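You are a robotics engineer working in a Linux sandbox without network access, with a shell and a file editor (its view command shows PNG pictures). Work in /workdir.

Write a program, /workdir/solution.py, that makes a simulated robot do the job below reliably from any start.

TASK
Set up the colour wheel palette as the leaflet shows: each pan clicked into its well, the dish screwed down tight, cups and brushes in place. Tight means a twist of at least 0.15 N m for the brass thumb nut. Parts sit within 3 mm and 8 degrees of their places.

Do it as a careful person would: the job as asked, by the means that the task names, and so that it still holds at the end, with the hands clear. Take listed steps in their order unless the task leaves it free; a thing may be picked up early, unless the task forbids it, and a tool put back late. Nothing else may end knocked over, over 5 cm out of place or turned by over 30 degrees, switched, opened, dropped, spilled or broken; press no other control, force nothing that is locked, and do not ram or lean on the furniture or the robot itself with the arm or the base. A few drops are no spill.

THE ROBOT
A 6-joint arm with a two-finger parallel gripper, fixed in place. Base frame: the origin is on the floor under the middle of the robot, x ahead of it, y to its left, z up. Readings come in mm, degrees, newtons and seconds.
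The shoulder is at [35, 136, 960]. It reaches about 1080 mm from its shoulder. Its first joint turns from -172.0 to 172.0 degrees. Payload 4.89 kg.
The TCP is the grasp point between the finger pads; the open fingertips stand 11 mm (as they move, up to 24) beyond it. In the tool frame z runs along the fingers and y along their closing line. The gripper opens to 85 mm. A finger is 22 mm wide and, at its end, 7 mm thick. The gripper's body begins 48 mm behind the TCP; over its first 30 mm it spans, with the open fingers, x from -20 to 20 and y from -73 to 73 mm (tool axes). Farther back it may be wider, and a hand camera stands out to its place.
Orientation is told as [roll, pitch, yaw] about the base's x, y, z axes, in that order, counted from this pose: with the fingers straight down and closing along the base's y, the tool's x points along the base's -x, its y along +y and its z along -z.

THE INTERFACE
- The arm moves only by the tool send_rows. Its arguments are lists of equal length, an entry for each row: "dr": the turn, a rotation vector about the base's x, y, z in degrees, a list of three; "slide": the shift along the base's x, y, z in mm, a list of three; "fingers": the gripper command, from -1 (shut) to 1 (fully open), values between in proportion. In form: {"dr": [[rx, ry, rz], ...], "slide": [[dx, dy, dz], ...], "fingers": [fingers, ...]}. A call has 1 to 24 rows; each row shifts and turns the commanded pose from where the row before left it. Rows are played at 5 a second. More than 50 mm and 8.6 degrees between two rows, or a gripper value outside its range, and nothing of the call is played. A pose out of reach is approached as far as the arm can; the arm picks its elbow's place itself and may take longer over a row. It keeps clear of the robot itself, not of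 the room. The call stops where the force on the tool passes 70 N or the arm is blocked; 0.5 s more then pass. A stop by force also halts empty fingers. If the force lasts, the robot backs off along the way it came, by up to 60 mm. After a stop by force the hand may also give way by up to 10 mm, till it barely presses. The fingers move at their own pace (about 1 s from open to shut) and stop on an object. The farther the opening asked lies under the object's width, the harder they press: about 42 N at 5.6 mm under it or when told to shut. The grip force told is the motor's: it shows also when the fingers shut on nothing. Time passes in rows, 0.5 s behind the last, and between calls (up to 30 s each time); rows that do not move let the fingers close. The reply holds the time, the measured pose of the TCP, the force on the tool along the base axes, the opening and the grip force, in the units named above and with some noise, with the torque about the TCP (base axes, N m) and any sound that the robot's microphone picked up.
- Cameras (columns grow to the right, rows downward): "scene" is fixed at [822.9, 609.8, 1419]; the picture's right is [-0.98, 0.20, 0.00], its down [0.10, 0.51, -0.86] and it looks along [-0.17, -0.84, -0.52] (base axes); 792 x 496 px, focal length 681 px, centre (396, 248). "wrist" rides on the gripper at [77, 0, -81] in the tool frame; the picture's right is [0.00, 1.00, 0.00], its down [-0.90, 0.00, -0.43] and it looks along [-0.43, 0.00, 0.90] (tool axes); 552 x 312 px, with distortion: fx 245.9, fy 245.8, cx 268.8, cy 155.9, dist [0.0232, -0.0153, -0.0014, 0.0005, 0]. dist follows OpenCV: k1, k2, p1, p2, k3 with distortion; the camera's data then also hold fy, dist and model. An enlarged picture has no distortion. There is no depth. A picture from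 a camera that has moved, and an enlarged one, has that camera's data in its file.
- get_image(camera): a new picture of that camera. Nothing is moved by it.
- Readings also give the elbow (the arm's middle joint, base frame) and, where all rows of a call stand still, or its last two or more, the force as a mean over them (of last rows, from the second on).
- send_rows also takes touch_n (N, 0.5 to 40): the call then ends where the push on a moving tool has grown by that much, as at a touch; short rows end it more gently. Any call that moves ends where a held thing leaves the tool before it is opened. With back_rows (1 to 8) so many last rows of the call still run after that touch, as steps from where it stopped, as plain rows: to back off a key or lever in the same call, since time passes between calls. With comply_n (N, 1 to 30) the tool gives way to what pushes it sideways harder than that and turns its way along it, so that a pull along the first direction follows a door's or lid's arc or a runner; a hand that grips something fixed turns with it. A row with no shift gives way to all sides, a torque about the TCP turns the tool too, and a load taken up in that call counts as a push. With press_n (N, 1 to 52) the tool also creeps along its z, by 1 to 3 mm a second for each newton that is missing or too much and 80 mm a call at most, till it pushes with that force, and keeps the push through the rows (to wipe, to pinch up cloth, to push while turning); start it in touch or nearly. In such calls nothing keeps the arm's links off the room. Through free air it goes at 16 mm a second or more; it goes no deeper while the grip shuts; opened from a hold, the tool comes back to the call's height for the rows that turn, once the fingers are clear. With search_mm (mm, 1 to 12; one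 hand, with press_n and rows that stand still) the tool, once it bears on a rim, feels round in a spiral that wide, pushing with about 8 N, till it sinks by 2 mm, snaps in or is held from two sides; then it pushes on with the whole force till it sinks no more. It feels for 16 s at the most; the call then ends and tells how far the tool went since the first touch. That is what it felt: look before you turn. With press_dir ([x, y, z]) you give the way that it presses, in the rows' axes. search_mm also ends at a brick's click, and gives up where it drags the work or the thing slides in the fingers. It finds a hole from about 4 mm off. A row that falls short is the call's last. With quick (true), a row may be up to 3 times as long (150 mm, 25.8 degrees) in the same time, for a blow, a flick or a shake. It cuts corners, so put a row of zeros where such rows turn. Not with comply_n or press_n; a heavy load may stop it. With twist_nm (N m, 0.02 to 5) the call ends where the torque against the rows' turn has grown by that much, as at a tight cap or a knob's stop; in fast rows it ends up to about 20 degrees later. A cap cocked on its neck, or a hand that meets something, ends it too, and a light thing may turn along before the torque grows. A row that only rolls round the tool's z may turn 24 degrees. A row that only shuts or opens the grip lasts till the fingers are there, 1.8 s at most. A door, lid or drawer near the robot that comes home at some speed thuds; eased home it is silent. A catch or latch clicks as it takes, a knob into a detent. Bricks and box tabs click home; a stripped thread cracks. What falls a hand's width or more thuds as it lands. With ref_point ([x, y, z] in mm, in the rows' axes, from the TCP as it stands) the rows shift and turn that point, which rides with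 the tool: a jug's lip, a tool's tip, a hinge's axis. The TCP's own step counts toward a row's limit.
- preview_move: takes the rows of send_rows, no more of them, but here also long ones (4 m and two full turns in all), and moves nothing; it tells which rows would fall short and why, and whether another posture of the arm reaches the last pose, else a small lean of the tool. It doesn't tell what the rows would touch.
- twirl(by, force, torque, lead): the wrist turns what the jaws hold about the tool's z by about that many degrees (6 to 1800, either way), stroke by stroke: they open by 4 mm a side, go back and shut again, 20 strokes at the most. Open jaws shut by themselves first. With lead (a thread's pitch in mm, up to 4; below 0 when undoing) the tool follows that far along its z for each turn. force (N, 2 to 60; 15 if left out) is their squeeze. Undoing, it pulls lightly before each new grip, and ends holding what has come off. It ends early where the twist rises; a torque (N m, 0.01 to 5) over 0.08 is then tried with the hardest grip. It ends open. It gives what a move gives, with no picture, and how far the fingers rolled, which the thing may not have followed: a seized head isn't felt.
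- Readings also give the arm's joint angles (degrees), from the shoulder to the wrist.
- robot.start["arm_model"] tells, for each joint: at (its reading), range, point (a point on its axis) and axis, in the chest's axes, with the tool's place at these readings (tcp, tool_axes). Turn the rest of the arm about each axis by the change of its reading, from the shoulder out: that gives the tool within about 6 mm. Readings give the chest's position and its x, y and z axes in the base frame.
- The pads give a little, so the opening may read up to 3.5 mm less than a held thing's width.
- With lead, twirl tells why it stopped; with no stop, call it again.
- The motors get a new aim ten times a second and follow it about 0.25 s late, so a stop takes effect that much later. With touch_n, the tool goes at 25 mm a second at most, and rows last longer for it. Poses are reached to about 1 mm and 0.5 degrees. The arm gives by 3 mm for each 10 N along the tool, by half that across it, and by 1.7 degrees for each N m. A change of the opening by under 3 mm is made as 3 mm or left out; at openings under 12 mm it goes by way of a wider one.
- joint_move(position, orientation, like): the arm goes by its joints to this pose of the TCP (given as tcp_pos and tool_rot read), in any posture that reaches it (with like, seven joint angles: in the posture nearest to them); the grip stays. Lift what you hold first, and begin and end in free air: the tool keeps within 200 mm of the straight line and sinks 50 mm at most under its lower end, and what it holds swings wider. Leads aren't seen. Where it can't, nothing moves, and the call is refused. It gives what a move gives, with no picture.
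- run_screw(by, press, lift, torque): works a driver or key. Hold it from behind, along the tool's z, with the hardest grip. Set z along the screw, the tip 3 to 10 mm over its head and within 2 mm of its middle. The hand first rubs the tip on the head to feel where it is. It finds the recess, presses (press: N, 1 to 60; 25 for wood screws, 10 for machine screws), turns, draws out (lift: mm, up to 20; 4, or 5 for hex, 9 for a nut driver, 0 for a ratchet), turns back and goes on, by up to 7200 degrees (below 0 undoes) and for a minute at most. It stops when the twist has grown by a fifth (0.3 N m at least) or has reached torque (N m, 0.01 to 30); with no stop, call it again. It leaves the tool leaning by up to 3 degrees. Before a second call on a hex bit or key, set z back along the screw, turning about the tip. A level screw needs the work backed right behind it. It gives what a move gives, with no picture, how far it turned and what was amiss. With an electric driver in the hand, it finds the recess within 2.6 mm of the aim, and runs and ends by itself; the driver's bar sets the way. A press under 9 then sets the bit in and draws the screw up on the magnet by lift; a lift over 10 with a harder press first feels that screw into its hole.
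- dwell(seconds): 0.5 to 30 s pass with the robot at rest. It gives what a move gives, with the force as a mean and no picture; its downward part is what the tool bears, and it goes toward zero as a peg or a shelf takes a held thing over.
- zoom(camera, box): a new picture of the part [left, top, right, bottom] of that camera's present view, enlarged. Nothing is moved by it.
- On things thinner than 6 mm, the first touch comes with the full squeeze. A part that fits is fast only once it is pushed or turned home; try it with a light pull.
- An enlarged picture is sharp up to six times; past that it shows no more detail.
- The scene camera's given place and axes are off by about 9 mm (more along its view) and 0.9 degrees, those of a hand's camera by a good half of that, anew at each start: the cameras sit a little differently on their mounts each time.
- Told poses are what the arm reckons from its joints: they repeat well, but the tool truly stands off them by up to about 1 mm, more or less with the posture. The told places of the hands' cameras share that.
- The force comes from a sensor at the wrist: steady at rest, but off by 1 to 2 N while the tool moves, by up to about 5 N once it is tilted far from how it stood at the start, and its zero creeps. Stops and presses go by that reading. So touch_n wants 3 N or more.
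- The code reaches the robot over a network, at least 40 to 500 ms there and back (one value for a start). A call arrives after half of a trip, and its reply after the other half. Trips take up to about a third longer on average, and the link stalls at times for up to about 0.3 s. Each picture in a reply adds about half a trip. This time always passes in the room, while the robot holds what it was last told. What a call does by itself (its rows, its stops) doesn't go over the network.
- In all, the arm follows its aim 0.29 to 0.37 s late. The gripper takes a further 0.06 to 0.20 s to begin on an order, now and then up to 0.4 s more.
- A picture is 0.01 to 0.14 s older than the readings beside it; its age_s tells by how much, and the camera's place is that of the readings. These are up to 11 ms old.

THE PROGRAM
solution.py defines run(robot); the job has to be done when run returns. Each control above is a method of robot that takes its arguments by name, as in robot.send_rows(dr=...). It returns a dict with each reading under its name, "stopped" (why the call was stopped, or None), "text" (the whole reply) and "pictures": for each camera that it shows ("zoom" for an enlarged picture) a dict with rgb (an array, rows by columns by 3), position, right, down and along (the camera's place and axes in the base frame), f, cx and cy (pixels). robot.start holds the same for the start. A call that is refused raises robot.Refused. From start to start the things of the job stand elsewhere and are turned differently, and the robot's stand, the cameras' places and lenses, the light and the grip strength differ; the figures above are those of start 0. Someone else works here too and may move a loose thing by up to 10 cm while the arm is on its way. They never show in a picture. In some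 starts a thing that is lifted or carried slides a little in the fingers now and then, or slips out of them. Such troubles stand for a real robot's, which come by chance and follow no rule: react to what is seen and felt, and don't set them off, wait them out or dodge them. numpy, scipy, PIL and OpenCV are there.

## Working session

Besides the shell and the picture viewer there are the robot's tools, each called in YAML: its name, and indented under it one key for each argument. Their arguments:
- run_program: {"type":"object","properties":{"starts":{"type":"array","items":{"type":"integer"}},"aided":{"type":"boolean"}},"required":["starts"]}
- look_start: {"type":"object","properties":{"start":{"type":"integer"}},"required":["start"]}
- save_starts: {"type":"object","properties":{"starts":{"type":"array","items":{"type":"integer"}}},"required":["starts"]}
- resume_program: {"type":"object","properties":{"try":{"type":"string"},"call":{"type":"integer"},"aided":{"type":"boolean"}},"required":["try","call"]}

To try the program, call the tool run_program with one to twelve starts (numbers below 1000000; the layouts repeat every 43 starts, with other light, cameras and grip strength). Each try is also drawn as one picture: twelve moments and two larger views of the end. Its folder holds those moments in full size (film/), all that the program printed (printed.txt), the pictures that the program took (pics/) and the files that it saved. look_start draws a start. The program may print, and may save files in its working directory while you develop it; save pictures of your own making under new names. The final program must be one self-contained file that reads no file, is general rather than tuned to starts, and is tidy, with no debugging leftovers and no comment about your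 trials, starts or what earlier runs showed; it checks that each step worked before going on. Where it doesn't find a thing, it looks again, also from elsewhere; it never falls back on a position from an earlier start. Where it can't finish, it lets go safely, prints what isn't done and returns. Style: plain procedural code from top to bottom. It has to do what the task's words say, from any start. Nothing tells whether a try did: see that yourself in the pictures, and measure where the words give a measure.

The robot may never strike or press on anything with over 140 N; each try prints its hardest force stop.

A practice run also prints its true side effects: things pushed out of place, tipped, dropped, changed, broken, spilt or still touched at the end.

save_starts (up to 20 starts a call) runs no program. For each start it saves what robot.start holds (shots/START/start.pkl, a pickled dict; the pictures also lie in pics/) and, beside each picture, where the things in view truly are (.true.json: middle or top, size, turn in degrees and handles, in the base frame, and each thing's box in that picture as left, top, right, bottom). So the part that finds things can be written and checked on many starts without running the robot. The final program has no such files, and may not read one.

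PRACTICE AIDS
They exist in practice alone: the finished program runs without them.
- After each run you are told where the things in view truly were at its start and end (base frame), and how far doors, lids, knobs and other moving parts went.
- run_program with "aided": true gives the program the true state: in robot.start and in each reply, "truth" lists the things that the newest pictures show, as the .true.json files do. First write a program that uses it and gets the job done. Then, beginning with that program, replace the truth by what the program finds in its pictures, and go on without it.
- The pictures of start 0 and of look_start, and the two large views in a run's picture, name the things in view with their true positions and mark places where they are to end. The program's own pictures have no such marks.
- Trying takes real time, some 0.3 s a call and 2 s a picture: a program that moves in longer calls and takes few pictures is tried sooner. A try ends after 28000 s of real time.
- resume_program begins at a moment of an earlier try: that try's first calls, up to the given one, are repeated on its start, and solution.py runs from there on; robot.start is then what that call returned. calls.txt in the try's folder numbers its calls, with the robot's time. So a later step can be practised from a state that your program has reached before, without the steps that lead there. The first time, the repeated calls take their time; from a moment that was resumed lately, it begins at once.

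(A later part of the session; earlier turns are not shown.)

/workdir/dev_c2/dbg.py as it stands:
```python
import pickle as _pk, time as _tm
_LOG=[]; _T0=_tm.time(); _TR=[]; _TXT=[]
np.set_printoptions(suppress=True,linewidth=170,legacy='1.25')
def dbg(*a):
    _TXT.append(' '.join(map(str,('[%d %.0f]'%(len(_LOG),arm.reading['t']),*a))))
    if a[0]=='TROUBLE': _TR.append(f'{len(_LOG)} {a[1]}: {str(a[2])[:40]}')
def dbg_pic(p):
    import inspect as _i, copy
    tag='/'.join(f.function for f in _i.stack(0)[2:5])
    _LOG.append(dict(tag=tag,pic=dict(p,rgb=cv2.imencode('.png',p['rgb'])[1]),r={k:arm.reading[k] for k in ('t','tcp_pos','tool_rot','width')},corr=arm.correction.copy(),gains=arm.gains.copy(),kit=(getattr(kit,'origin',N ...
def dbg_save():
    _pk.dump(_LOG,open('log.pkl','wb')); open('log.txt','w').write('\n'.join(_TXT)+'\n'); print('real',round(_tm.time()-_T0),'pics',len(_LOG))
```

```bash
cd /workdir && cat dev/p2.py
```

```text
# ------------------------------------------------------------ seeing things

def thing_at(kind, top, axis):
    """A thing by the middle of its top and the axis that points out of it."""
    return SimpleNamespace(kind=kind, top=np.array(top, float), axis=np.array(axis, float), support=0.)


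def kind_of(name):
    return name if name in SHAPES else name.split()[-1]


def middle_of(thing):
    return thing.top - thing.axis * SHAPES[thing.kind].height / 2


def spokes_of(axis, number):
    angles = np.linspace(0., 2. * np.pi, number, endpoint=False)
    return np.c_[np.cos(angles), np.sin(angles), 0. * angles] @ swing(UP, axis).T


def polar(view, thing, radii):
    """The colours on 72 spokes round a thing's top, a row for each spoke."""
    spokes = np.roll(spokes_of(thing.axis, 216), 1, 0)
    strip = sample(view.image, project(view, thing.top + spokes[:, None] * radii[:, None]))
    return strip.reshape(72, 3, -1, 3).mean(1)


def top_edges(view, thing, search):
    """Pixels on the circle that marks the top of a pan, cup or dish."""
    radii = SHAPES[thing.kind].edge + np.arange(-search - 2., search + 2.01, .125)
    strip = polar(view, thing, radii)
    white = strip.min(2) / (strip.min(2).max(1, keepdims=True) + 20.)
    if thing.kind == 'dish':
        strength = gaussian_filter1d(white, 4., axis=1) - gaussian_filter1d(white, 12., axis=1)
    else:
        strength = 8. * gaussian_filter1d(white if thing.kind == 'pan' else -warmth(strip), 2., axis=1, order=1)
    at, height = peaks(strength[:, 16:-16], radii[16:-16])
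    return project(view, thing.top + spokes_of(thing.axis, 72) * at[:, None])[height > .012]


def top_misses(view, thing, pixels):
    reach = np.linalg.norm(on_plane(view, pixels, thing.top, thing.axis) - thing.top, axis=1)
    return reach - SHAPES[thing.kind].edge


def blobs(view, kind):
    """The outlines of the patches that have the colour of the nut or of a brush."""
    red, green, blue = np.moveaxis(np.log(cv2.GaussianBlur(view.image, (0, 0), .8) + 4.), 2, 0)
    if kind == 'nut':
        mask = np.minimum(red - .2, green) - blue > .72
    elif kind == 'red brush':
        mask = (red - np.maximum(green, blue) > .62) & (green - blue < .35)
    elif kind == 'green brush':
        mask = np.minimum(green - red, green - blue + .15) > .25
    else:
        mask = blue - np.maximum(red, green) > .38
    size = 2 * int(view.f / 250.) + 3
    mask = cv2.morphologyEx(mask.astype(np.uint8), cv2.MORPH_CLOSE, np.ones((size, size)))
    contours = cv2.findContours(mask, cv2.RETR_EXTERNAL, cv2.CHAIN_APPROX_NONE)[0]
    return [c[:, 0].astype(np.float32) for c in contours if cv2.contourArea(c) > 150.]


def within(view, pixels, margin=1.5):
    return ((pixels > margin) & (pixels < np.array(view.image.shape[1::-1]) - 1. - margin)).all(-1)


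def patch_edges(view, thing, search):
    """Pixels round the patch of a thing's colour that lies where the thing is expected."""
    height = SHAPES[thing.kind].height
    spine = project(view, thing.top - np.linspace(.1, .9, 9)[:, None] * height * thing.axis)
    near = (search + 6.) * view.f / np.linalg.norm(thing.top - view.place)
    pixels, best = np.zeros((0, 2)), 0.
    for blob in blobs(view, thing.kind):
        score = sum(np.clip(near + cv2.pointPolygonTest(blob, tuple(p), True), 0., near) for p in spine)
        if score > best:
            pixels, best = blob[within(view, blob)], score
    return pixels[::len(pixels) // 160 + 1]


def silhouette_edges(view, thing, search):
    """Pixels where the hue of a nut or brush ends, near its expected silhouette."""
    spokes, scale = spokes_of(thing.axis, 48), view.f / np.linalg.norm(middle_of(thing) - view.place)
    hulls = [cv2.convexHull(project(view, np.concatenate([thing.top - depth * thing.axis + radius * spokes
                                                          for depth, radius in part])).astype(np.float32))[:, 0]
             for part in SHAPES[thing.kind].parts]
    offsets = np.arange(-search - 2., search + 2.01, .125) * scale
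    hue, pixels = view.image @ np.float32(HUES[thing.kind]), []
    for hull in hulls:
        sides = np.roll(hull, -1, 0) - hull
        ends = np.cumsum(np.linalg.norm(sides, axis=1))
        along = np.arange(0., ends[-1], ends[-1] / 160.)
        at = np.searchsorted(ends, along)
        tangents = unit(sides[at])
        points = hull[at] + sides[at] - (ends[at] - along)[:, None] * tangents
        normals = tangents[:, ::-1] * [1., -1.]
        strip = np.mean([sample(hue, (points + step * scale * tangents)[:, None] + normals[:, None] * offsets[:, None])
                         for step in (-.5, 0., .5)], 0)
        strip = gaussian_filter1d(strip, 2., axis=1)
        inside, outside = strip[:, 6:-26], strip[:, 26:-6]
        at, height = peaks(-np.gradient(strip, axis=1)[:, 16:-16] * (inside > 0.) * (outside < .3 * inside), offsets[16:-16])
        bare = [all(cv2.pointPolygonTest(other, tuple(point), False) < 0 for other in hulls if other is not hull)
                for point in points]
        pixels.append((points + at[:, None] * normals)[(height > .25) & bare])
    return np.concatenate(pixels)


def silhouette_misses(view, thing, pixels):
    """How far the pixels' rays pass outside a thing."""
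    sight = rays(view, pixels)
    slant = sight @ thing.axis
    along = unit(thing.axis + 1e-6 - slant[:, None] * sight)
    offset = view.place - thing.top
    ahead, aside = along @ offset, abs(np.cross(sight, along) @ offset)
    angles = np.radians(np.arange(0., 181., 5.))
    lean = np.sqrt(np.maximum(1. - slant ** 2, 0.))[:, None] * np.cos(angles)
    reach = ahead[:, None] * np.cos(angles) + aside[:, None] * np.sin(angles)
    return np.min([(reach - np.max([radius * np.sqrt(1. - lean ** 2) - depth * lean for depth, radius in part], 0)).max(1)
                   for part in SHAPES[thing.kind].parts], 0)


def free_moves(axis):
    """All shifts, and the turns that tilt an axis, as rows of (shift, turn)."""
    return np.r_[np.eye(6)[:3], np.c_[np.zeros((2, 3)), swing(UP, axis).T[:2]]]


def fit_thing(views, thing, moves, searches=(3., 1.5, 1.), outline=silhouette_edges):
    """Fit a thing to pictures by the given moves. Its support is the share of its edge that fits."""
    shape = SHAPES[thing.kind]
    find, miss = (top_edges, top_misses) if shape.edge else (outline, silhouette_misses)

    def placed(values):
        change = values @ moves
        return thing_at(thing.kind, thing.top + change[:3], turn(change[3:]) @ thing.axis)

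    def misses(values):
        guess = placed(values)
        return np.concatenate([miss(v, guess, e) for v, e in zip(views, edges)] + [.01 * values])

    values = np.zeros(len(moves))
    for search in searches:
        guess = placed(values)
        edges = [find(view, guess, search) for view in views]
        if min(map(len, edges)) < 15:
            return guess
        values = least_squares(misses, values, loss='cauchy', f_scale=search / 4., max_nfev=25, xtol=1e-3).x
    found = placed(values)
    fits = [np.exp(-(miss(v, found, e) / shape.slack) ** 2) for v, e in zip(views, edges)]
    found.support = min(f.sum() for f in fits) / (72 if shape.edge else 160)
    return found


def ellipses(view, kind):
    """Guesses at pans, cups or dishes, from the ellipses of their size in a picture."""
    shape, guesses = SHAPES[kind], []
    tint = -warmth(view.image) if kind == 'cup' else np.log(view.image.min(2) + 20.)
    tint = cv2.GaussianBlur(tint, (0, 0), .6 * max(1., view.f / 600.))
    for limit in np.arange(.1, .7, .08) if kind == 'cup' else np.arange(5.5, 3.6, -.09):
        for contour in cv2.findContours((tint < limit).astype(np.uint8), cv2.RETR_LIST, cv2.CHAIN_APPROX_NONE)[0]:
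            if len(contour) < 40 or cv2.contourArea(contour) < .88 * cv2.contourArea(cv2.convexHull(contour)):
                continue
            ray = unit(rays(view, contour[:, 0]).mean(0))
            if ray[2] > -.3:
                continue
            distance = (BOARD_Z + shape.height + 10. - view.place[2]) / ray[2]
            across = swing(UP, -ray)[:, :2]
            flat = (on_plane(view, contour[:, 0], view.place + ray * distance, ray) - view.place) @ across
            middle, sizes, angle = cv2.fitEllipse(flat.astype(np.float32))
            small, large = np.array(sizes) / 2 + .5 * distance / view.f
            if not (.7 < large / shape.edge < 1.4 and small > .35 * large):
                continue
            top, axis = ray * distance + across @ middle, UP
            if kind != 'dish':
                top *= shape.edge / large
                sideways = across @ level(angle)[:2] * np.sqrt(max(1. - (small / large) ** 2, 0.))
                axis = unit(-ray * small / large + sideways * np.sign(sideways[2]))
            if all(np.linalg.norm(view.place + top - g.top) > .3 * shape.edge for g in guesses):
                guesses.append(thing_at(kind, view.place + top, axis))
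    return guesses


def paint_of(view, pan, tolerance):
    """The name of the pan with this paint in a white rim, if there is one."""
    inside = polar(view, pan, np.linspace(3., 11., 9)).reshape(-1, 3)
    ring = polar(view, pan, np.linspace(13.8, 15.3, 7))
    if not np.isfinite(ring).all():
        return None
    white = np.median(ring[np.arange(len(ring)), ring.min(2).argmax(1)], axis=0) + .1
    paint = np.median(inside, axis=0)
    errors = np.linalg.norm(np.array(list(PAINTS.values())) - paint / white, axis=1)
    even = np.percentile(abs(inside - paint).max(1), 70) < .2 * white[1]
    if errors.min() < tolerance and abs(warmth(white)) < .35 and even:
        return list(PAINTS)[errors.argmin()]
    return None


def nut_guess(view, blob):
    """The nut, if this patch of brass can be it and has no pan's white rim."""
    flat = on_plane(view, blob, UP * (BOARD_Z + 18.))
    sight = flat.mean(0) - view.place
    scale = view.f / (sight @ view.axes[:, 2])
    if not 400. < cv2.contourArea(flat[:, :2].astype(np.float32)) * -unit(sight)[2] < 1400.:
        return None
    outside = cv2.fillPoly(np.ones(view.image.shape[:2], np.uint8), [blob.astype(np.int32)], 0)
    away = cv2.distanceTransform(outside, cv2.DIST_L2, 3) / scale
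    white = view.image.min(2)
    if np.percentile(white[(away > 0.) & (away < 1.5)], 70) > 1.15 * np.percentile(white[(away > 3.) & (away < 6.)], 70):
        return None
    return thing_at('nut', flat.mean(0) + UP * 9., UP)


def brush_guess(view, blob, kind):
    """A lying brush, if this patch can be its handle and ferrule and bristles follow at one end."""
    flat = on_plane(view, blob, UP * (BOARD_Z + 12.))
    axis = np.linalg.svd(flat - flat.mean(0), full_matrices=False)[2][0]
    along, across = flat @ axis, flat @ np.cross(UP, axis)
    if not (80. < np.ptp(along) < 130. and np.ptp(across) < 24.):
        return None
    middle = flat.mean(0) + axis * ((along.min() + along.max()) / 2 - along.mean())
    for way in (axis, -axis):
        beyond = np.array([[8., 12., 16., 20., 24.], [30., 31.5, 33., 34.5, 36.]]) + 50.
        points = middle + beyond[..., None] * way * np.ptp(along) / 100.
        ferrule, bristles = np.median(redness(sample(view.image, project(view, points))), axis=1)
        if bristles > .33 and bristles - ferrule > .18:
            return thing_at(kind, middle + 50. * way, way)
    return None


def on_station(thing):
    """Whether a thing can really be there, and isn't a print on the leaflet."""
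    middle = to_kit(middle_of(thing), station)
    return (TABLE_Z - 15. < middle[2] < HOLDER_Z + 35. and box_distance(middle, TABLE) < 0.
            and leaflet_distance(to_kit(thing.top, station)) > -6.)


def spot(view, kind):
    """The things of a kind in a picture, as (name, thing); a cup has no name of its own."""
    found = []
    if not SHAPES[kind].edge:
        for blob in blobs(view, kind):
            if within(view, blob).all() and rays(view, blob)[:, 2].max() < -.3:
                found.append((kind, nut_guess(view, blob) if kind == 'nut' else brush_guess(view, blob, kind)))
        return [(name, thing) for name, thing in found if thing and on_station(thing)]
    for guess in ellipses(view, kind):
        if not on_station(guess) or (kind == 'pan' and not paint_of(view, guess, .3)):
            continue
        thing = fit_thing([view], guess, free_moves(guess.axis), (8., 4., 2., 1.5) if kind == 'dish' else (2., 1.))
        name = paint_of(view, thing, .2) if kind == 'pan' else kind
        if name and thing.support > (.65 if kind == 'pan' else .5) and on_station(thing):
            found.append((name, thing))
    return sorted(found, key=lambda pair: -pair[1].support)
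```

```bash
cd /workdir && cat dev/p3.py
```

```text
# -------------------------------------------------------- room for the hand

def hand_balls(opening):
    """Balls (x, y, z, radius) in the tool frame that fill the hand."""
    tip, half = fingertip(opening), opening / 2
    finger = [(x, half + y, tip, 0.) for x in (-11., -4., 4., 11.) for y in (0., 7.)]
    finger += [(x, half + 3.7, tip - back, 3.7) for x in (-7.3, 0., 7.3) for back in (3.7, 10., 17.)]
    finger += [(x, half + 8., tip - back, 7.) for x in (-6., 6.) for back in (26., 36.)]
    finger += [(0., half + 18., tip - 48., 13.5), (0., half + 22., tip - 62., 13.5),
               (0., 43. + opening / 8.5, -68., 20.), (0., 18., -68., 20.)]
    body = [(0., 0., z, 43.) for z in (-110., -150., -190.)] + [(0., 0., -WRIST_TO_TCP, 62.)]
    body += [(83., 0., -94., 26.), (58., 0., -112., 14.), (-55., 0., -95., 22.), (-55., 0., -122., 22.)]
    return np.r_[finger, np.array(finger) * [1., -1., 1., 1.], body]


def load_balls():
    """Points on the held thing, as balls of no size in the tool frame."""
    if arm.load is None:
        return np.zeros((0, 4))
    shape = SHAPES[arm.load.kind]
    rings = [arm.load.top - depth * arm.load.axis + shape.radius * spokes_of(arm.load.axis, 12)
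             for depth in np.linspace(-shape.above, shape.height, 2 + int(shape.height / 20.))]
    return np.pad(np.concatenate(rings), ((0, 0), (0, 1)))


def obstacles(without=None):
    """The stud, the known things and the tall ones that may still be there, as (top, axis, radius, height)."""
    found = [(from_kit([*STUD, STUD_Z]), UP, 4., STUD_Z - BLOCK_Z)]
    for name, thing in [*things.items(), *unsure.items()]:
        shape = SHAPES[thing.kind]
        if name != without:
            found.append((thing.top + shape.above * thing.axis, thing.axis, shape.radius, shape.height + shape.above))
    return found


def room(poses, balls, cylinders):
    """The least distance, over the poses, of balls that ride with the tool from each obstacle.

    The first three are the table, the board and the block."""
    points = np.array([place + balls[:, :3] @ axes.T for place, axes in poses])
    fixed, local, z = to_kit(points, station), to_kit(points), points[..., 2]
    boxes = [(fixed, BOARD, BOARD_Z), (local, BLOCK, BLOCK_Z), (local, HOLDER, HOLDER_Z)]
    boxes += [(fixed, bar, RACK_Z) for bar in RACK]
    apart = [z - TABLE_Z] + [corner_distance(box_distance(p, box), z - top) for p, box, top in boxes]
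    apart += [leaflet_distance(fixed), wall_distance(fixed)]
    for top, axis, radius, height in cylinders:
        above = (points - top) @ axis
        aside = np.linalg.norm(points - top - above[..., None] * axis, axis=-1)
        apart.append(corner_distance(aside - radius, np.maximum(above, -above - height)))
    return (np.array(apart) - balls[:, 3]).min((1, 2))


def crowding(apart):
    """A cost for the room that a pose leaves; endless where the hand would touch."""
    if apart.min() < .8:
        return np.inf
    return (np.maximum(2.5 - apart[:3], 0.) ** 2).sum() + .3 * (np.maximum(10. - apart[3:], 0.) ** 2).sum()


def cheapest(choices, extra_cost):
    """The choice (cost, ...) that costs least with its extra cost, or None if none will do."""
    best, least = None, np.inf
    for choice in sorted(choices, key=lambda c: c[0]):
        if choice[0] >= least:
            break
        total = choice[0] + extra_cost(*choice[1:])
        if total < least:
            best, least = choice[1:], total
    return best


def effort(axes):
    """A cost for turning the hand from where it is to these axes."""
    return np.degrees(np.arccos(np.clip((np.sum(axes * hand_pose()[1]) - 1.) / 2, -1., 1.))) / 50.


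def travel(place, axes, rest=0):
    """Go to a pose at a height that clears everything: up, across and down."""
    balls = np.r_[hand_balls(arm.reading['width']), load_balls()]
    now, cylinders, step = hand_pose(), obstacles(), 45. if arm.load is None else 30.
    route, most = None, -np.inf
    for lift in np.arange(0., 200., 14.):
        ends = []
        for point, turned in (now, (place, axes)):
            lowest = (balls[:, :3] @ turned[2] - balls[:, 3]).min()
            ends.append((np.r_[point[:2], max(point[2], CLEAR_Z + lift - lowest)], turned))
        across = path_between(*ends, 15.)
        postures = [posture(*pose) for pose in across]
        spare = min(room(across, balls, cylinders).min(), min(p.room for p in postures) + 20., 10.)
        spare -= max(max(p.stretch for p in postures) - ARM_REACH - 5., 0.)
        if spare > most + .5:
            route, most = [now, *ends, (place, axes)], spare
        if spare >= 10.:
            break
    if most < 10.: dbg('travel room', round(most, 1))  #dbg
    if most < 0.:
        raise Trouble('there is no clear way')
    poses = [now]
    for start, end in zip(route, route[1:]):
        if np.linalg.norm(end[0] - start[0]) > .01 or not np.allclose(start[1], end[1]):
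            poses += path_between(start, end, step)[1:]
    stopped = follow(poses, max(rest, len(poses) == 1))
    if arm.load is not None:
        check_hold()
    if stopped and np.linalg.norm(hand_pose()[0] - place) > 5.:
        raise Trouble(stopped)


# ----------------------------------------------------------------- looking

def note(view):
    """Enter what a picture shows into the list of things. Cups are alike, so a new one is only numbered."""
    seen = [pair for kind in SHAPES for pair in spot(view, kind)]
    pans = [thing for _, thing in seen if thing.kind == 'pan'] + [t for t in things.values() if t.kind == 'pan']

    def in_line(thing, other):
        return np.linalg.norm(np.cross(other.top - view.place, unit(thing.top - view.place))) < 14.

    for name, thing in seen:
        if name == 'nut' and any(in_line(thing, pan) for pan in pans) or arm.load and in_line(thing, load_pose()):
            continue
        if name == 'cup':
            known = [cup for cup in things if things[cup].kind == 'cup' and gap(things[cup].top, thing.top) < 30.]
            name = known[0] if known else f'{next(numbers)} cup'
        sight, old = thing.top - view.place, things.get(name)
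        if name in done or name == arm.load_name or name in BRUSHES and old and old.axis[2] > .9:
            continue
        thing.doubt = np.linalg.norm(sight) ** 3 / sight[2] ** 2 / view.f
        if old is None or thing.doubt < old.doubt or (gap(old.top, thing.top) > 20. and unit(sight)[2] < -.7):
            if old is None or gap(old.top, thing.top) > 20.: dbg('note', name, to_kit(thing.top).round(), round(thing.support, 2), old and to_kit(old.top).round())  #dbg
            things[name] = thing


def is_known(name):
    """Whether a thing has been seen. A cup that is wanted gets the place of a numbered one."""
    spare = [cup for cup in things if cup not in HOMES]
    if name in CUPS and name not in things and spare:
        things[name] = things.pop(min(spare, key=lambda cup: gap(things[cup].top, from_kit(HOMES[name]))))
    return name in things


def tiles():
    """The wrist camera's view in four overlapping enlargements, and whole."""
    size = wrist_camera(*hand_pose()).size
    return [snap(pixel=size * [u, v], zoom=1.7) for v in (0., 1.) for u in (0., 1.)] + [snap()]


def look_from(x, y, z, heading=0., tilt=0., frame=kit):
    """Bring the wrist camera as near to a place of the kit's frame as the arm reaches."""
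    axes, eye = hand_axes(frame.yaw + 90. + heading, tilt), from_kit([x, y, z], frame)
    outward = unit((eye - arm.shoulder) * [1., 1., 0.])
    for back in sorted(np.arange(-200., 300., 10.), key=abs):
        place = eye - back * outward - axes @ CAMERA_PLACE
        if reachable(place, axes) and room([(place, axes)], hand_balls(85.), obstacles()).min() > 20.:
            travel(place, axes, rest=2)
            return True
    return False


def find_block(calibrate=False):
    """Find where the block stands; on request look at it from all round to calibrate the wrist camera."""
    for x, y in ((0., -70.), (0., -160.), (120., -100.), (-120., -100.)):
        if not look_from(x, y, 1010., 0., -15.):
            continue
        whole = snap()
        if calibrate:
            balance_colours(whole)
        if not match_block(whole):
            continue
        views = tiles()[:4]
        if calibrate:
            for eye in ((20., -80., 930., 0., 0.), (-110., -30., 950., -80., 0.), (-60., 60., 960., -130., -5.),
                        (60., 60., 960., 160., 0.), (110., -30., 950., 80., 0.)):
                views += tiles()[:4] if look_from(*eye) else []
        before = SimpleNamespace(**vars(kit))
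        if fit_block(views, calibrate):
            for name in done:
                things[name] = at_home(name)
            return [corrected(view.told, arm.correction) for view in views]
    raise Trouble('the block is not to be found')


def at_home(name):
    thing = thing_at(kind_of(name), from_kit(HOMES[name]), UP)
    thing.doubt = 0.
    return thing


def search(names, near=None):
    """Look over the table till the named things are seen, first round a point if one is given."""
    eyes = [(280., 40., 0.), (290., -200., 0.), (0., 40., 0.), (-300., 70., 0.), (-280., -130., 0.),
            (-280., -330., 0.), (0., -310., 0.)]
    eyes += [(x, y, h) for h, y in ((170., 170.), (170., -120.)) for x in (-400., -150., 100., 350.)]
    eyes += [(x, y, h) for y in (-280., -40., 150.) for x, h in ((-420., -60.), (-380., 90.), (400., -90.), (200., 70.))]
    if near is not None:
        near = to_kit(near, station)
        eyes = [(*(near - 70. * level(90. + h))[:2], h) for h in (0., 120., -120.)] + sorted(
            eyes, key=lambda eye: gap(eye[:2] + 80. * level(90. + eye[2])[:2], near))
    for x, y, heading in eyes:
        if all([is_known(name) for name in names]):
            return
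        if look_from(x, y, 1000., heading, frame=station):
            for view in tiles():
                note(view)


def view_of(thing, earlier=None):
    """Go where the wrist camera sees a thing well, and from another side than an earlier view did."""
    shape, middle = SHAPES[thing.kind], middle_of(thing)
    distance = 165. + 1.2 * max(shape.radius, shape.above)
    facing = unit(thing.axis + UP) if shape.edge else UP
    balls, cylinders, choices = hand_balls(arm.reading['width']), obstacles(), []
    for heading in np.arange(0., 360., 20.) + bearing(-hand_pose()[1][:, 0]):
        for tilt in range(-45, 50, 10):
            axes = hand_axes(heading, tilt + 5.)
            sight = axes @ [-.29, 0., .957]
            cost = effort(axes) + abs(angle_between(-sight, facing) - 17.) / 8.
            if thing.kind in BRUSHES:
                cost = effort(axes) + 12. * abs(sight @ thing.axis) + abs(tilt) / 15. + 4. * abs(axes[:, 1] @ thing.axis)
            if earlier is not None:
                apart = np.cross(sight - unit(middle - earlier.place), thing.axis if thing.kind in BRUSHES else sight)
                cost += 30. * max(.55 - np.linalg.norm(apart), 0.)
            for further in (0., 50.):
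                choices.append((cost + further / 25., middle - (distance + further) * sight - axes @ CAMERA_PLACE, axes))

    def hindrance(place, axes):
        if not reachable(place, axes) or room([(place, axes)], balls, cylinders).min() < 20.:
            return np.inf
        eye = place + axes @ CAMERA_PLACE
        line = np.linspace(middle + unit(eye - middle) * 12., eye, 30) + thing.axis * shape.height * .4 * bool(shape.edge)
        others = [c for c in cylinders if np.linalg.norm(c[0] - shape.above * thing.axis - thing.top) > 1.]
        return .3 * max(12. - room([(np.zeros(3), np.eye(3))], np.pad(line, ((0, 0), (0, 1))), others)[2:].min(), 0.)

    pose = cheapest(choices, hindrance)
    if pose is None:
        raise Trouble('it can\'t be seen from anywhere in reach')
    travel(*pose, rest=2)


def close_up(thing):
    shape = SHAPES[thing.kind]
    return snap(middle_of(thing), 2. * shape.radius + shape.height * .6 + 2. * shape.above + 22.)


def standing(view, thing):
    """The thing as it stands upright on the flat surface under it, if that is what a picture shows."""
    shape = SHAPES[thing.kind]
    upright = fit_thing([view], thing_at(thing.kind, thing.top, UP), np.eye(6)[:3])
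    local, fixed = to_kit(upright.top), to_kit(upright.top, station)
    edges = box_distance(local, BLOCK), box_distance(fixed, BOARD)
    floor = BLOCK_Z if edges[0] < 0. else BOARD_Z if edges[1] < 0. else TABLE_Z
    if thing.kind != 'dish' and any(gap(local, HOMES[n]) < 4. for n in HOMES if kind_of(n) == thing.kind):
        floor = WELL_Z
    dbg('  standing', round(thing.support, 2), round(upright.support, 2), 'dz', round(upright.top[2] - floor - shape.height, 1), 'tilt', round(angle_between(thing.axis, UP)))  #dbg
    if upright.support < max(.93 * thing.support, .6) or abs(upright.top[2] - floor - shape.height) > 3. or abs(edges[1]) < shape.radius:
        return None
    upright.top = on_plane(view, project(view, upright.top), UP * (floor + shape.height))
    return upright


def fit_from_two(views, thing):
    """The best fit of a thing to two pictures, whichever way it leans."""
    shape, axes = SHAPES[thing.kind], [thing.axis]
    if shape.edge:
        axes += [UP, turn(180. * unit(thing.top - views[0].place)) @ thing.axis]
    elif thing.kind == 'nut':
        axes += [UP, -UP] + [turn(75. * level(heading)) @ UP for heading in range(0, 360, 60)]
    pivot = 0. if shape.edge else shape.height / 2
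    starts = [thing_at(thing.kind, thing.top + pivot * (axis - thing.axis), axis) for axis in axes]
    rough = [fit_thing(views, start, free_moves(start.axis), (8., 4.), patch_edges) for start in starts]
    fits = [fit_thing(views, start, free_moves(start.axis), (2., 1.)) for start in rough]
    dbg('  two', [round(f.support, 2) for f in fits])  #dbg
    return max(fits, key=lambda fit: fit.support)


def measure(name):
    """Measure a thing from close by where it was last seen. None if it isn't there."""
    kind = kind_of(name)
    view_of(things[name])
    expected = things[name]
    note(snap(zoom=1.3))
    thing = things[name]
    if gap(thing.top, expected.top) > 25.:
        view_of(thing)
    views = [close_up(thing)]
    if SHAPES[kind].edge:
        seen = [t for n, t in spot(views[0], kind) if n in (name, 'cup') and gap(t.top, thing.top) < 30.]
        thing = seen[0] if seen else fit_thing(views, thing, free_moves(thing.axis), (6., 3., 1.5, 1.))
        if thing.support < .4 or (kind == 'pan' and paint_of(views[0], thing, .25) != name):
            return None
        upright = standing(views[0], thing)
        if upright:
            return upright
    elif len(patch_edges(views[0], thing, 8.)) == 0:
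        return None
    view_of(thing, views[0])
    thing = fit_from_two(views + [close_up(thing)], thing)
    return thing if thing.support > (.22 if kind in BRUSHES and thing.axis[2] > .9 else .35) else None


def inspect(name):
    """Find a thing, from elsewhere if it isn't where it was, and measure how it lies."""
    last = None
    for _ in range(4):
        search([name], last)
        if not is_known(name):
            break
        last = things[name].top
        thing = measure(name)
        if thing:
            thing.doubt = 0.
            things[name] = thing
            unsure.pop(name, None)
            dbg('inspect', name, to_kit(thing.top).round(1), 'tilt', round(angle_between(thing.axis, UP)), 'sup', round(thing.support, 2))  #dbg
            return thing
        dbg('not there', name)  #dbg
        thing = things.pop(name)
        if thing.top[2] > CLEAR_Z:
            unsure[name] = thing
    raise Trouble('it is not to be found')
```

```bash
cd /workdir && cat dev/p4.py
```

```text
# ------------------------------------------------------ taking and placing

def plan_grasp(name, tried):
    """The best tool pose for taking a thing, unlike those tried, and its lean from the thing's axis."""
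    thing = things[name]
    shape, grasp = SHAPES[thing.kind], GRASPS[thing.kind]
    frame, tip = swing(UP, thing.axis), fingertip(grasp.width)
    first = bearing(thing.axis if thing.axis[2] < .99 else -hand_pose()[1][:, 0])
    choices = []
    for heading in first + np.arange(0., 360., 15.):
        for lean in grasp.leans:
            axes = frame @ hand_axes(heading, lean)
            tilt = angle_between(axes[:, 2], -UP)
            if tilt > 52.:
                continue
            cost = effort(axes) + .08 * tilt + 25. * abs(axes[2, 1]) * (lean != 0)
            cost += .3 * abs(lean - (60 if thing.kind in BRUSHES else 0)) + 30. * (lean not in grasp.direct)
            cost += 8. * sum(abs(axes[:, 1] @ earlier[:, 1]) > .85 for earlier in tried)
            for depth, x, y, back, extra in grasp.grips:
                choices.append((cost + extra, thing.top - depth * thing.axis - axes @ [x, y, tip - back], axes, lean))
    cylinders = obstacles(name)
    if name == 'dish':
        cylinders.append((thing.top - 11.5 * thing.axis, thing.axis, shape.radius, 1.))
    opened, shut = hand_balls(grasp.opening), hand_balls(grasp.width)

    def hindrance(place, axes, _):
        hover = place - 30. * axes[:, 2]
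        poses = [(p, axes) for p in (place, (place + hover) / 2, hover, hover + 20. * UP, hover + 45. * UP)]
        if not all(reachable(*pose) for pose in (poses[0], poses[-1], (place + 65. * UP, axes))):
            return np.inf
        apart = np.minimum(room(poses, opened, cylinders), room(poses[:1], shut, cylinders))
        if name == 'dish' and apart[-1] > .8:
            apart = apart[:-1]
        return crowding(apart)

    plan = cheapest(choices, hindrance)
    if plan is None:
        raise Hemmed('the hand has no way to it')
    return plan


def check_hold():
    """Make sure that the load is still between the fingers."""
    grasp = GRASPS[arm.load.kind]
    if not grasp.width - 3.2 < arm.reading['width'] < grasp.width + 3.5:
        dbg('LOST', arm.load_name, arm.reading['width'])  #dbg
        raise Trouble('it is not in the fingers')


def load_pose():
    """The load as it is in the room."""
    place, axes = hand_pose()
    return thing_at(arm.load.kind, place + axes @ arm.load.top, axes @ arm.load.axis)


def take_as_load(name):
    """Note how a thing sits between the shut fingers, which have centred it."""
    thing, (place, axes) = things.pop(name), hand_pose()
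    top, axis = (thing.top - place) @ axes, thing.axis @ axes
    top[1] = np.sign(top[1]) * (SHAPES['dish'].radius - arm.reading['width'] / 2) if name == 'dish' else 0.
    arm.load, arm.load_name = thing_at(thing.kind, top, unit(axis * [1., 0., 1.])), name


def unscrew():
    """Turn the held nut off the stud."""
    for _ in range(5):
        arm.reading = arm.robot.twirl(by=-720., force=30., lead=-PITCH)
        dbg('untwirl', arm.reading['stopped'], arm.reading['width'], arm.reading['tcp_pos'])  #dbg
        if arm.reading['width'] < GRASPS['nut'].width + 2.:
            return
    release()
    raise Trouble('it is stuck on the stud')


def pick(name, tried):
    """Take a thing, and tell whether it is held so that it can go straight to its place."""
    thing = things[name]
    grasp = GRASPS[thing.kind]
    place, axes, lean = plan_grasp(name, tried)
    tried.append(axes)
    dbg('pick', name, 'lean', lean, 'tilt', round(angle_between(axes[:, 2], -UP)), 'at', to_kit(place).round(), 'stretch', round(posture(place, axes).stretch), 'roll', round(posture(place, axes).roll))  #dbg
    arm.opening = grasp.opening
    travel(place - 30. * axes[:, 2], axes, rest=1)
    still = fit_thing([close_up(thing)], thing, np.eye(6)[:2], (3., 1.5))
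    dbg('  still', (still.top - thing.top).round(1), round(still.support, 2))  #dbg
    if still.support < .3 * thing.support or gap(still.top, thing.top) > 2.:
        raise Trouble('it has moved')
    if move(place, axes, 5., touch_n=6.) and np.linalg.norm(hand_pose()[0] - place) > 2.5:
        raise Trouble('the fingers met something')
    settle(place, axes, .9)
    set_opening(grasp.squeeze)
    take_as_load(name)
    check_hold()
    if name == 'nut' and gap(thing.top, from_kit(HOMES[name])) < 4.:
        unscrew()
    shift(25. * UP, 8.)
    check_hold()
    return lean in grasp.direct


def brush_slide(view, brush, closing):
    """How far a held brush has slid between the pads, by where its handle begins and ends in a picture."""
    shape, steps = SHAPES[brush.kind], np.arange(-14., 14.01, .125)
    hue = view.image @ np.float32(HUES[brush.kind])
    facing = unit(np.cross(np.cross(brush.axis, view.place - brush.top), brush.axis))
    ways, offsets = [closing], [0.]
    for (depth, radius), outward in zip(shape.parts[0][::2], (brush.axis, -brush.axis)):
        end = brush.top - depth * brush.axis + radius * facing
        way = unit(np.cross(closing, end - view.place))
        way *= np.sign(way @ outward)
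        points = end + steps[:, None] * way + np.linspace(-.3, .3, 5)[:, None, None] * shape.radius * closing
        profile = gaussian_filter1d(sample(hue, project(view, points)).mean(0), 4.)
        at, height = peaks(-np.gradient(profile)[None, 12:] * (profile[:-12] > 0.), steps[12:])
        dbg('    end', at.round(1), height.round(2))  #dbg
        if height[0] < .1:
            raise Trouble('it sits badly in the fingers')
        ways.append(way)
        offsets.append(at[0])
    return np.linalg.solve(ways, offsets)


def measure_load():
    """See whether the load has slid in the fingers, and note how it sits now."""
    check_hold()
    load, (place, axes) = load_pose(), hand_pose()
    view = close_up(load)
    if load.kind in BRUSHES:
        found = thing_at(load.kind, load.top + brush_slide(view, load, axes[:, 1]), load.axis)
    else:
        moves = np.eye(6)[2:3]
        if load.kind == 'dish':
            wall = load.top - axes[:, 1] * arm.load.top[1]
            hinge = np.cross(axes[:, 1], load.axis)
            moves = np.r_[moves, [np.r_[np.radians(np.cross(hinge, load.top - wall)), hinge]]]
        fits = [fit_thing([view], thing_at(load.kind, load.top - drop * UP, load.axis), moves, (2., 1.))
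                for drop in (0., 3.5, 7., -3.5)]
        found = max(fits, key=lambda fit: fit.support)
        dbg('    fits', [(round((f.top - load.top)[2], 1), round(f.support, 2)) for f in fits])  #dbg
        if found.support < .25:
            raise Trouble('it sits badly in the fingers')
    dbg('  slide', (found.top - load.top).round(1), round(angle_between(found.axis, load.axis), 1))  #dbg
    if np.linalg.norm(found.top - load.top) > 1.5:
        arm.load = thing_at(load.kind, (found.top - place) @ axes, found.axis @ axes)


def pose_for(top, axes, axis=UP):
    """The tool pose, nearest to these axes, that has the load's top at a point and its axis as given."""
    axes = swing(axes @ arm.load.axis, axis) @ axes
    return top - axes @ arm.load.top, axes


def plan_release(tops, axis=UP):
    """The best of the tool poses that bring the load's top to one of the points (cost, top)."""
    axes = pose_for(np.zeros(3), hand_pose()[1], axis)[1]
    turned = [turn(axis * angle) @ axes for angle in range(0, 360, 10)]
    efforts = [effort(a) + 25. * abs(a[2, 1]) + 10. * a[2, 2] for a in turned]
    choices = [(cost + more, top, a) for cost, top in tops for a, more in zip(turned, efforts)]
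    balls, cylinders = hand_balls(GRASPS[arm.load.kind].release), obstacles()

    def hindrance(top, axes):
        place = top - axes @ arm.load.top
        poses = [(place + way, axes) for d in (0., 12., 25., 45.) for way in (d * UP, -d * axes[:, 2])]
        if not all(reachable(*pose) for pose in (poses[0], poses[-2], poses[-1])):
            return np.inf
        apart = room(poses, balls, cylinders)
        apart[:3] += 1.
        return crowding(apart)

    plan = cheapest(choices, hindrance)
    if plan is None:
        raise Trouble('the hand has no room to put it down')
    return plan


def release():
    """Open the fingers and back away; the load is noted where it is."""
    thing = load_pose()
    thing.doubt = np.inf
    set_opening(GRASPS[thing.kind].release)
    things[arm.load_name] = thing
    arm.load = arm.load_name = None
    shift(-40. * hand_pose()[1][:, 2], 12.)


def free_spots(away_from):
    """Places (cost, top) where the load can stand on a flat surface and be taken from straight above."""
    shape, here = SHAPES[arm.load.kind], load_pose().top
    spots = []
    for x in np.arange(-340., 350., 20.):
        for y in np.arange(-320., 130., 20.):
            inside = box_distance(np.array([x, y]), BOARD)
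            floor = from_kit([x, y, BOARD_Z if inside < 0. else TABLE_Z], station)
            outward = hand_axes(bearing(floor - arm.shoulder))
            if abs(inside) > shape.radius + 8. and 330. < posture(floor + 90. * UP, outward).stretch < ARM_REACH - 20.:
                spots.append(floor)
    ball = np.array([[0., 0., 5., shape.radius]])
    cylinders = obstacles()
    spare = [room([(floor, np.eye(3))], ball, cylinders)[2:].min() for floor in spots]
    return [(gap(floor, here) / 30. + max(40. - s, 0.) / 2, floor + shape.height * UP)
            for floor, s in zip(spots, spare) if s > 12. and (away_from is None or gap(floor, away_from) > 130.)]


def set_aside(away_from=None):
    """Put the load down to be taken anew: a brush into its notch, anything else upright on a free spot."""
    name, axis = arm.load_name, UP
    if name in BRUSHES:
        axis = level(station.yaw + 90.)
        notch = from_kit([NOTCHES[name], NOTCH_Y, NOTCH_Z + BRUSHES[name]], station)
        top, axes = plan_release([(0., notch)], axis)
    else:
        top, axes = plan_release(free_spots(away_from))
        travel(*pose_for(top + 65. * UP, axes), rest=2)
        note(snap())
        top, axes = plan_release(free_spots(away_from))
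    dbg('aside', name, to_kit(top).round())  #dbg
    travel(*pose_for(top + 12. * UP, axes, axis), rest=1)
    shift(-20. * UP, 2., touch_n=4.)
    check_hold()
    release()


def lower(top, axes, sink, force):
    """Lower the load from just over its place till it bears; tell how far above its seat that is."""
    measure_load()
    start = pose_for(top + (sink + 2.5) * UP, axes)
    move(*start, 10.)
    settle(*start)
    arm.clicked = False
    shift(-(sink + 8.) * UP, 2., touch_n=force)
    check_hold()
    dbg('  lower', arm.load_name, (load_pose().top - top).round(1), arm.clicked, arm.reading['ft_force'])  #dbg
    return load_pose().top[2] - top[2]


def ease_off():
    """Draw back by as much as the arm has given under its push."""
    shift(np.clip(.3 * arm.reading['ft_force'][2] - .5, 0., 14.) * UP, 4.)


def click_in(top, axes, sink):
    """Press the held pan into its well till it clicks, feeling for the well if the pan stays on its edge."""
    lower(top, axes, sink, 5.)
    still = np.zeros((3, 3))
    for options in (dict(press_n=24.), dict(press_n=24., search_mm=3.), dict(press_n=40.)):
        sunk = load_pose().top[2] < top[2] + sink / 2
        if not arm.clicked and not (sunk and 'search_mm' in options):
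            send(still, still, **options)
            dbg('  press', options, (load_pose().top - top).round(1), arm.clicked, arm.reading['ft_force'])  #dbg
            ease_off()
    if not arm.clicked:
        if not shift(12. * UP, 1.5, touch_n=4.):
            raise Trouble('it doesn\'t click in')
        dbg('  fast by pull')  #dbg
        check_hold()


def feel_in(top, axes, sink):
    """Set the load into its place. Where it lands on the edge, try a little aside."""
    brush = arm.load.kind in BRUSHES
    ahead = unit(np.cross(axes[:, 1], UP))
    for a, b in ((0, 0), (1, 0), (-1, 0), (0, 1), (0, -1), (2, 0), (-2, 0)):
        nudge = (a * ahead + b * np.cross(UP, ahead)) * (2.5 if brush else 1.5)
        left = lower(top + nudge, axes, sink, 7. if brush else 4.)
        if -3.5 < left < sink / 2:
            return
        shift((sink + 9. - left) * UP, 8., rest=1)
        if left < 0.:
            break
    raise Trouble('it doesn\'t go in')


def bring_home(name):
    """Carry the load to its place and set it in."""
    kind, top = arm.load.kind, from_kit(HOMES[name])
    sink = {'pan': 6., 'cup': 6., 'dish': STUD_Z - BLOCK_Z, 'nut': 4.3}.get(kind, HOLDER_Z - BLOCK_Z)
    if kind == 'nut':
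        top[2] = STUD_Z + SHAPES['nut'].height - sink
    axes = plan_release([(0., top)])[1]
    travel(*pose_for(top + (sink + 14.) * UP, axes), rest=1)
    (click_in if kind == 'pan' else feel_in)(top, axes, sink)


def tighten():
    """Run the nut down the stud till the twist rises, and tell whether it did."""
    place, axes = hand_pose()
    for turns in range(2, 14, 2):
        arm.reading = arm.robot.twirl(by=720., force=20., torque=TIGHT, lead=PITCH)
        arm.opening = arm.reading['width']
        dbg('twirl', arm.reading['fingers rolled'], arm.reading['stopped'], arm.reading['tcp_pos'], arm.reading['wrist_torque'])  #dbg
        if 'torque asked for' in (arm.reading['stopped'] or ''):
            return True
        now = hand_pose()[1]
        move(place - min(turns * PITCH, 7.5) * UP, swing(now[:, 2], axes[:, 2]) @ now, 3., rest=1)
    return False


def let_go():
    """After trouble: put down what is still held, or open the empty fingers, and back away."""
    if arm.load is not None:
        try:
            check_hold()
            set_aside()
        except Trouble:
            if arm.reading['width'] > GRASPS[arm.load.kind].width - 3.2:
                shift(-150. * UP, 5., touch_n=4.)
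            release()
    elif hand_pose()[0][2] < CLEAR_Z + 30.:
        shift(-30. * hand_pose()[1][:, 2], 12.)


def misfit(name):
    """How far a thing's foot is from its place; endless if the thing isn't seated upright."""
    thing, height = things[name], SHAPES[kind_of(name)].height
    off = thing.top - height * thing.axis - from_kit(HOMES[name]) + height * UP
    seated = abs(off[2]) < (6. if name in BRUSHES else 2.5) and angle_between(thing.axis, UP) < 7.5
    return np.hypot(*off[:2]) if seated else np.inf


def clear_the_way(name):
    """Move the nearest loose thing that the hand can take away from a thing that is hemmed in."""
    here = things[name].top
    near = [n for n in things if n != name and n not in done and n not in BRUSHES and gap(things[n].top, here) < 110.]
    for other in sorted(near, key=lambda n: gap(things[n].top, here) - SHAPES[things[n].kind].radius):
        try:
            before, found = things[other], measure(other)
            if not found:
                del things[other]
                return
            found.doubt, things[other] = 0., found
            if gap(found.top, before.top) < 15.:
                pick(other, [])
                set_aside(here)
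            return
        except Trouble as trouble:
            dbg('TROUBLE', other, 'clearing', trouble)  #dbg
            let_go()


def put_in_place(name):
    """Bring a thing to its place and see that it is there. Tell why that failed, if it did."""
    tried, fastened, why = [], name not in PAINTS and name != 'nut', 'it did not stay in its place'
    for _ in range(9):
        try:
            inspect(name)
            if kit.touched and misfit(name) > (2. if name in BRUSHES else 1.1):
                find_block()
            kit.touched = False
            if fastened and misfit(name) < 2.8:
                done.add(name)
                dbg('DONE', name, round(misfit(name), 1))  #dbg
                return None
            if not pick(name, tried):
                set_aside()
                tried.clear()
                continue
            kit.touched = True
            bring_home(name)
            fastened = tighten() if name == 'nut' else True
            release()
        except Trouble as trouble:
            dbg('TROUBLE', name, trouble)  #dbg
            why = str(trouble)
            let_go()
            if name not in things:
                break
            if isinstance(trouble, Hemmed):
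                clear_the_way(name)
    return why


def run(robot):
    arm.robot, arm.reading = robot, robot.start
    arm.shoulder = np.array(robot.start['chest position']) + robot.start['arm_model']['point'][0]
    arm.offset, arm.correction, arm.gains = np.zeros(3), np.zeros(6), np.ones(3)
    arm.opening, arm.load, arm.load_name, arm.clicked = 85., None, None, False
    kit.touched = False
    things.clear()
    unsure.clear()
    done.clear()

    scene = camera_of(robot.start['pictures']['scene'])
    tint = np.clip(warmth(cv2.GaussianBlur(scene.image, (0, 0), 1.)), -.3, 1.3)
    _, kit.origin, kit.yaw = match_plan(scene, tint, 758., (0., 0.), 1500., 6., range(-180, 180, 3), station_plan)
    vars(station).update(vars(kit))
    place, axes = hand_pose()
    move(np.r_[place[:2], 920.], axes)
    views = find_block(calibrate=True)
    vars(station).update(vars(kit))
    for view in views:
        note(view)
    search(HOMES)

    for name in HOMES:
        why = put_in_place(name)
        if why:
            print(f'The {name} is not in place: {why}.')
    look_from(0., -200., 1040.)
```

```bash
cd /workdir && cat dev/dbg.py dev/main.py dev/only.py dev/off.py dev/ed.py tmp/vl.py tmp/lg.sh; ls; ls runs 2>/dev/null | tail -30
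```

```text
import pickle as _pk, time as _tm
_LOG=[]; _T0=_tm.time(); _TR=[]; _TXT=[]; _MAXTR=5; _MAXT=1400
np.set_printoptions(suppress=True,linewidth=170,legacy='1.25')
def dbg(*a):
    _TXT.append(' '.join(map(str,('[%d %.0f]'%(len(_LOG),arm.reading['t']),*a))))
    if a[0]=='TROUBLE': _TR.append(f'{len(_LOG)} {a[1]}: {str(a[2])[:40]}')
    if len(_TR)>=_MAXTR or arm.reading['t']>_MAXT: raise RuntimeError('debug abort')
def dbg_pic(p):
    import inspect as _i, copy
    tag='/'.join(f.function for f in _i.stack(0)[2:5])
    _LOG.append(dict(tag=tag,pic=dict(p,rgb=cv2.imencode('.png',p['rgb'])[1]),r={k:arm.reading[k] for k in ('t','tcp_pos','tool_rot','width')},corr=arm.correction.copy(),gains=arm.gains.copy(),kit=(getattr(kit,'origin',None),getattr(kit,'yaw',None)),station=dict(vars(station)),things=copy.deepcopy(things),load=copy.deepcopy(arm.load),offset=arm.offset.copy(),shoulder=arm.shoulder))
def dbg_save():
    _pk.dump(_LOG,open('log.pkl','wb')); open('log.txt','w').write('\n'.join(_TXT)+'\n'); print('real',round(_tm.time()-_T0),'pics',len(_LOG))
_run = run
def run(robot):
    import traceback
    try: _run(robot)
    except Exception: traceback.print_exc(file=__import__('sys').stdout)
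    dbg_save(); print('\n'*1, 'SUMMARY done', len(done), [n for n in HOMES if n not in done], 'troubles', _TR)

_pp = put_in_place
def put_in_place(name):
    if name in _ONLY: _pp(name)
import sys,pickle,glob
src=''.join(open(f).read() for f in sorted(glob.glob('/workdir/dev/p[0-9].py')))
exec(compile(src,'sol','exec'))
def dbg(*a): print(*a)
def dbg_pic(p): pass
np.set_printoptions(suppress=True,linewidth=170,precision=3)
def load(run):
    L=pickle.load(open(f'/workdir/runs/{run}/log.pkl','rb'))
    for l in L:
        if l['pic']['rgb'].ndim<3: l['pic']['rgb']=cv2.imdecode(l['pic']['rgb'],1)
    return L
def setup(l,start=0):
    arm.correction=l['corr'].copy(); kit.origin,kit.yaw=l['kit']; arm.shoulder=np.array([60,0,960.]); arm.offset=np.zeros(3); arm.reading=l['r']
    arm.robot=SimpleNamespace(start=pickle.load(open('/workdir/shots/0/start.pkl','rb')))
def bgr(c,sc=1):
    i=np.clip(c.image if hasattr(c,'image') else c,0,255).astype(np.uint8)[:,:,::-1].copy()
    return cv2.resize(i,None,fx=sc,fy=sc,interpolation=cv2.INTER_CUBIC if sc>1 else cv2.INTER_AREA) if sc!=1 else i
def dots(i,px,col=(0,255,0),sc=1,r=1):
    for u,v in np.reshape(px,(-1,2)):
        if np.isfinite(u+v) and abs(u)+abs(v)<1e5: cv2.circle(i,(int(((u+.5)*sc-.5)*16),int(((v+.5)*sc-.5)*16)),int(r*16),col,-1,cv2.LINE_AA,4)
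def text(i,s,p=(3,14),col=(0,255,255)): cv2.putText(i,str(s),(int(p[0]),int(p[1])),0,.45,col,1)
def mont(ims,cols,out='/workdir/tmp/a.png'):
    h=max(i.shape[0] for i in ims);w=max(i.shape[1] for i in ims)
    M=np.zeros(((len(ims)+cols-1)//cols*h,cols*w,3),np.uint8)
    for k,i in enumerate(ims): M[k//cols*h:k//cols*h+i.shape[0],k%cols*w:k%cols*w+i.shape[1]]=i
    cv2.imwrite(out,M)
def cam(l,corr=None):
    c=camera_of(l['pic']); c.image*=l.get('gains',getattr(arm,'gains',1)); return corrected(c,l['corr'] if corr is None else corr)
def truth(s):
    import json
    d=json.load(open(f'/workdir/shots/{s}/pics/000_scene.true.json')); return d if isinstance(d,list) else d['things']
def overlay(i,v,t,sc=1,col=(0,255,0)):
    sh=SHAPES[t.kind]; sp=spokes_of(t.axis,36)
    rings=[(0,sh.edge)] if sh.edge else [r for p in sh.parts for r in p]
    for d,r in rings: dots(i,project(v,t.top-d*t.axis+sp*r),col,sc,.8)
def sub(f,a,b):
    f='/workdir/dev/'+f+'.py'; p=open(f).read(); assert p.count(a)>=1,(f,a); open(f,'w').write(p.replace(a,b))
def cut(f,a,b,new):
    f='/workdir/dev/'+f+'.py'; p=open(f).read(); i=p.index(a); j=p.index(b,i) if b else len(p); open(f,'w').write(p[:i]+new+p[j:])
import sys
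exec(open('/workdir/dev/off.py').read())
# usage: vl.py run cols scale idx...   (idx: a:b or n or tag)
L=load(sys.argv[1]); cols=int(sys.argv[2]); sc=float(sys.argv[3]); idx=[]
for a in sys.argv[4:]:
    if ':' in a: idx+=list(range(len(L)))[slice(*[int(v) if v else None for v in a.split(':')])]
    elif a.lstrip('-').isdigit(): idx.append(int(a)%len(L))
    else: idx+=[k for k,l in enumerate(L) if a in l['tag']]
ims=[]
for k in idx:
    i=bgr(L[k]['pic']['rgb'],sc); text(i,f"{k} {L[k]['tag']}"); ims.append(i)
mont(ims,cols); print(len(L),idx)
# usage: lg.sh run from to  (picture index range), compact
sed 's/np.float64//g' runs/$1/log.txt | awk -v a=$2 -v b=$3 '{k=substr($1,2)+0; if(k>=a && k<=b) print}' | grep -v -E "settle|standing|match|force on the tool changed|  fits" | sed -E 's/ +/ /g' | cut -c1-${4:-130}
build.sh
dev
dev_c2
pics
runs
shots
solution.py
start0
tmp
002_start1
004_start0
005_start7
006_start7
007_start7
008_start0
008_start7
008_start9
009_start7
010_start7
011_start12
011_start14
011_start15
011_start2
011_start22
011_start23
011_start24
011_start25
011_start29
011_start4
012_start7
013_start7
014_start14
014_start2
```

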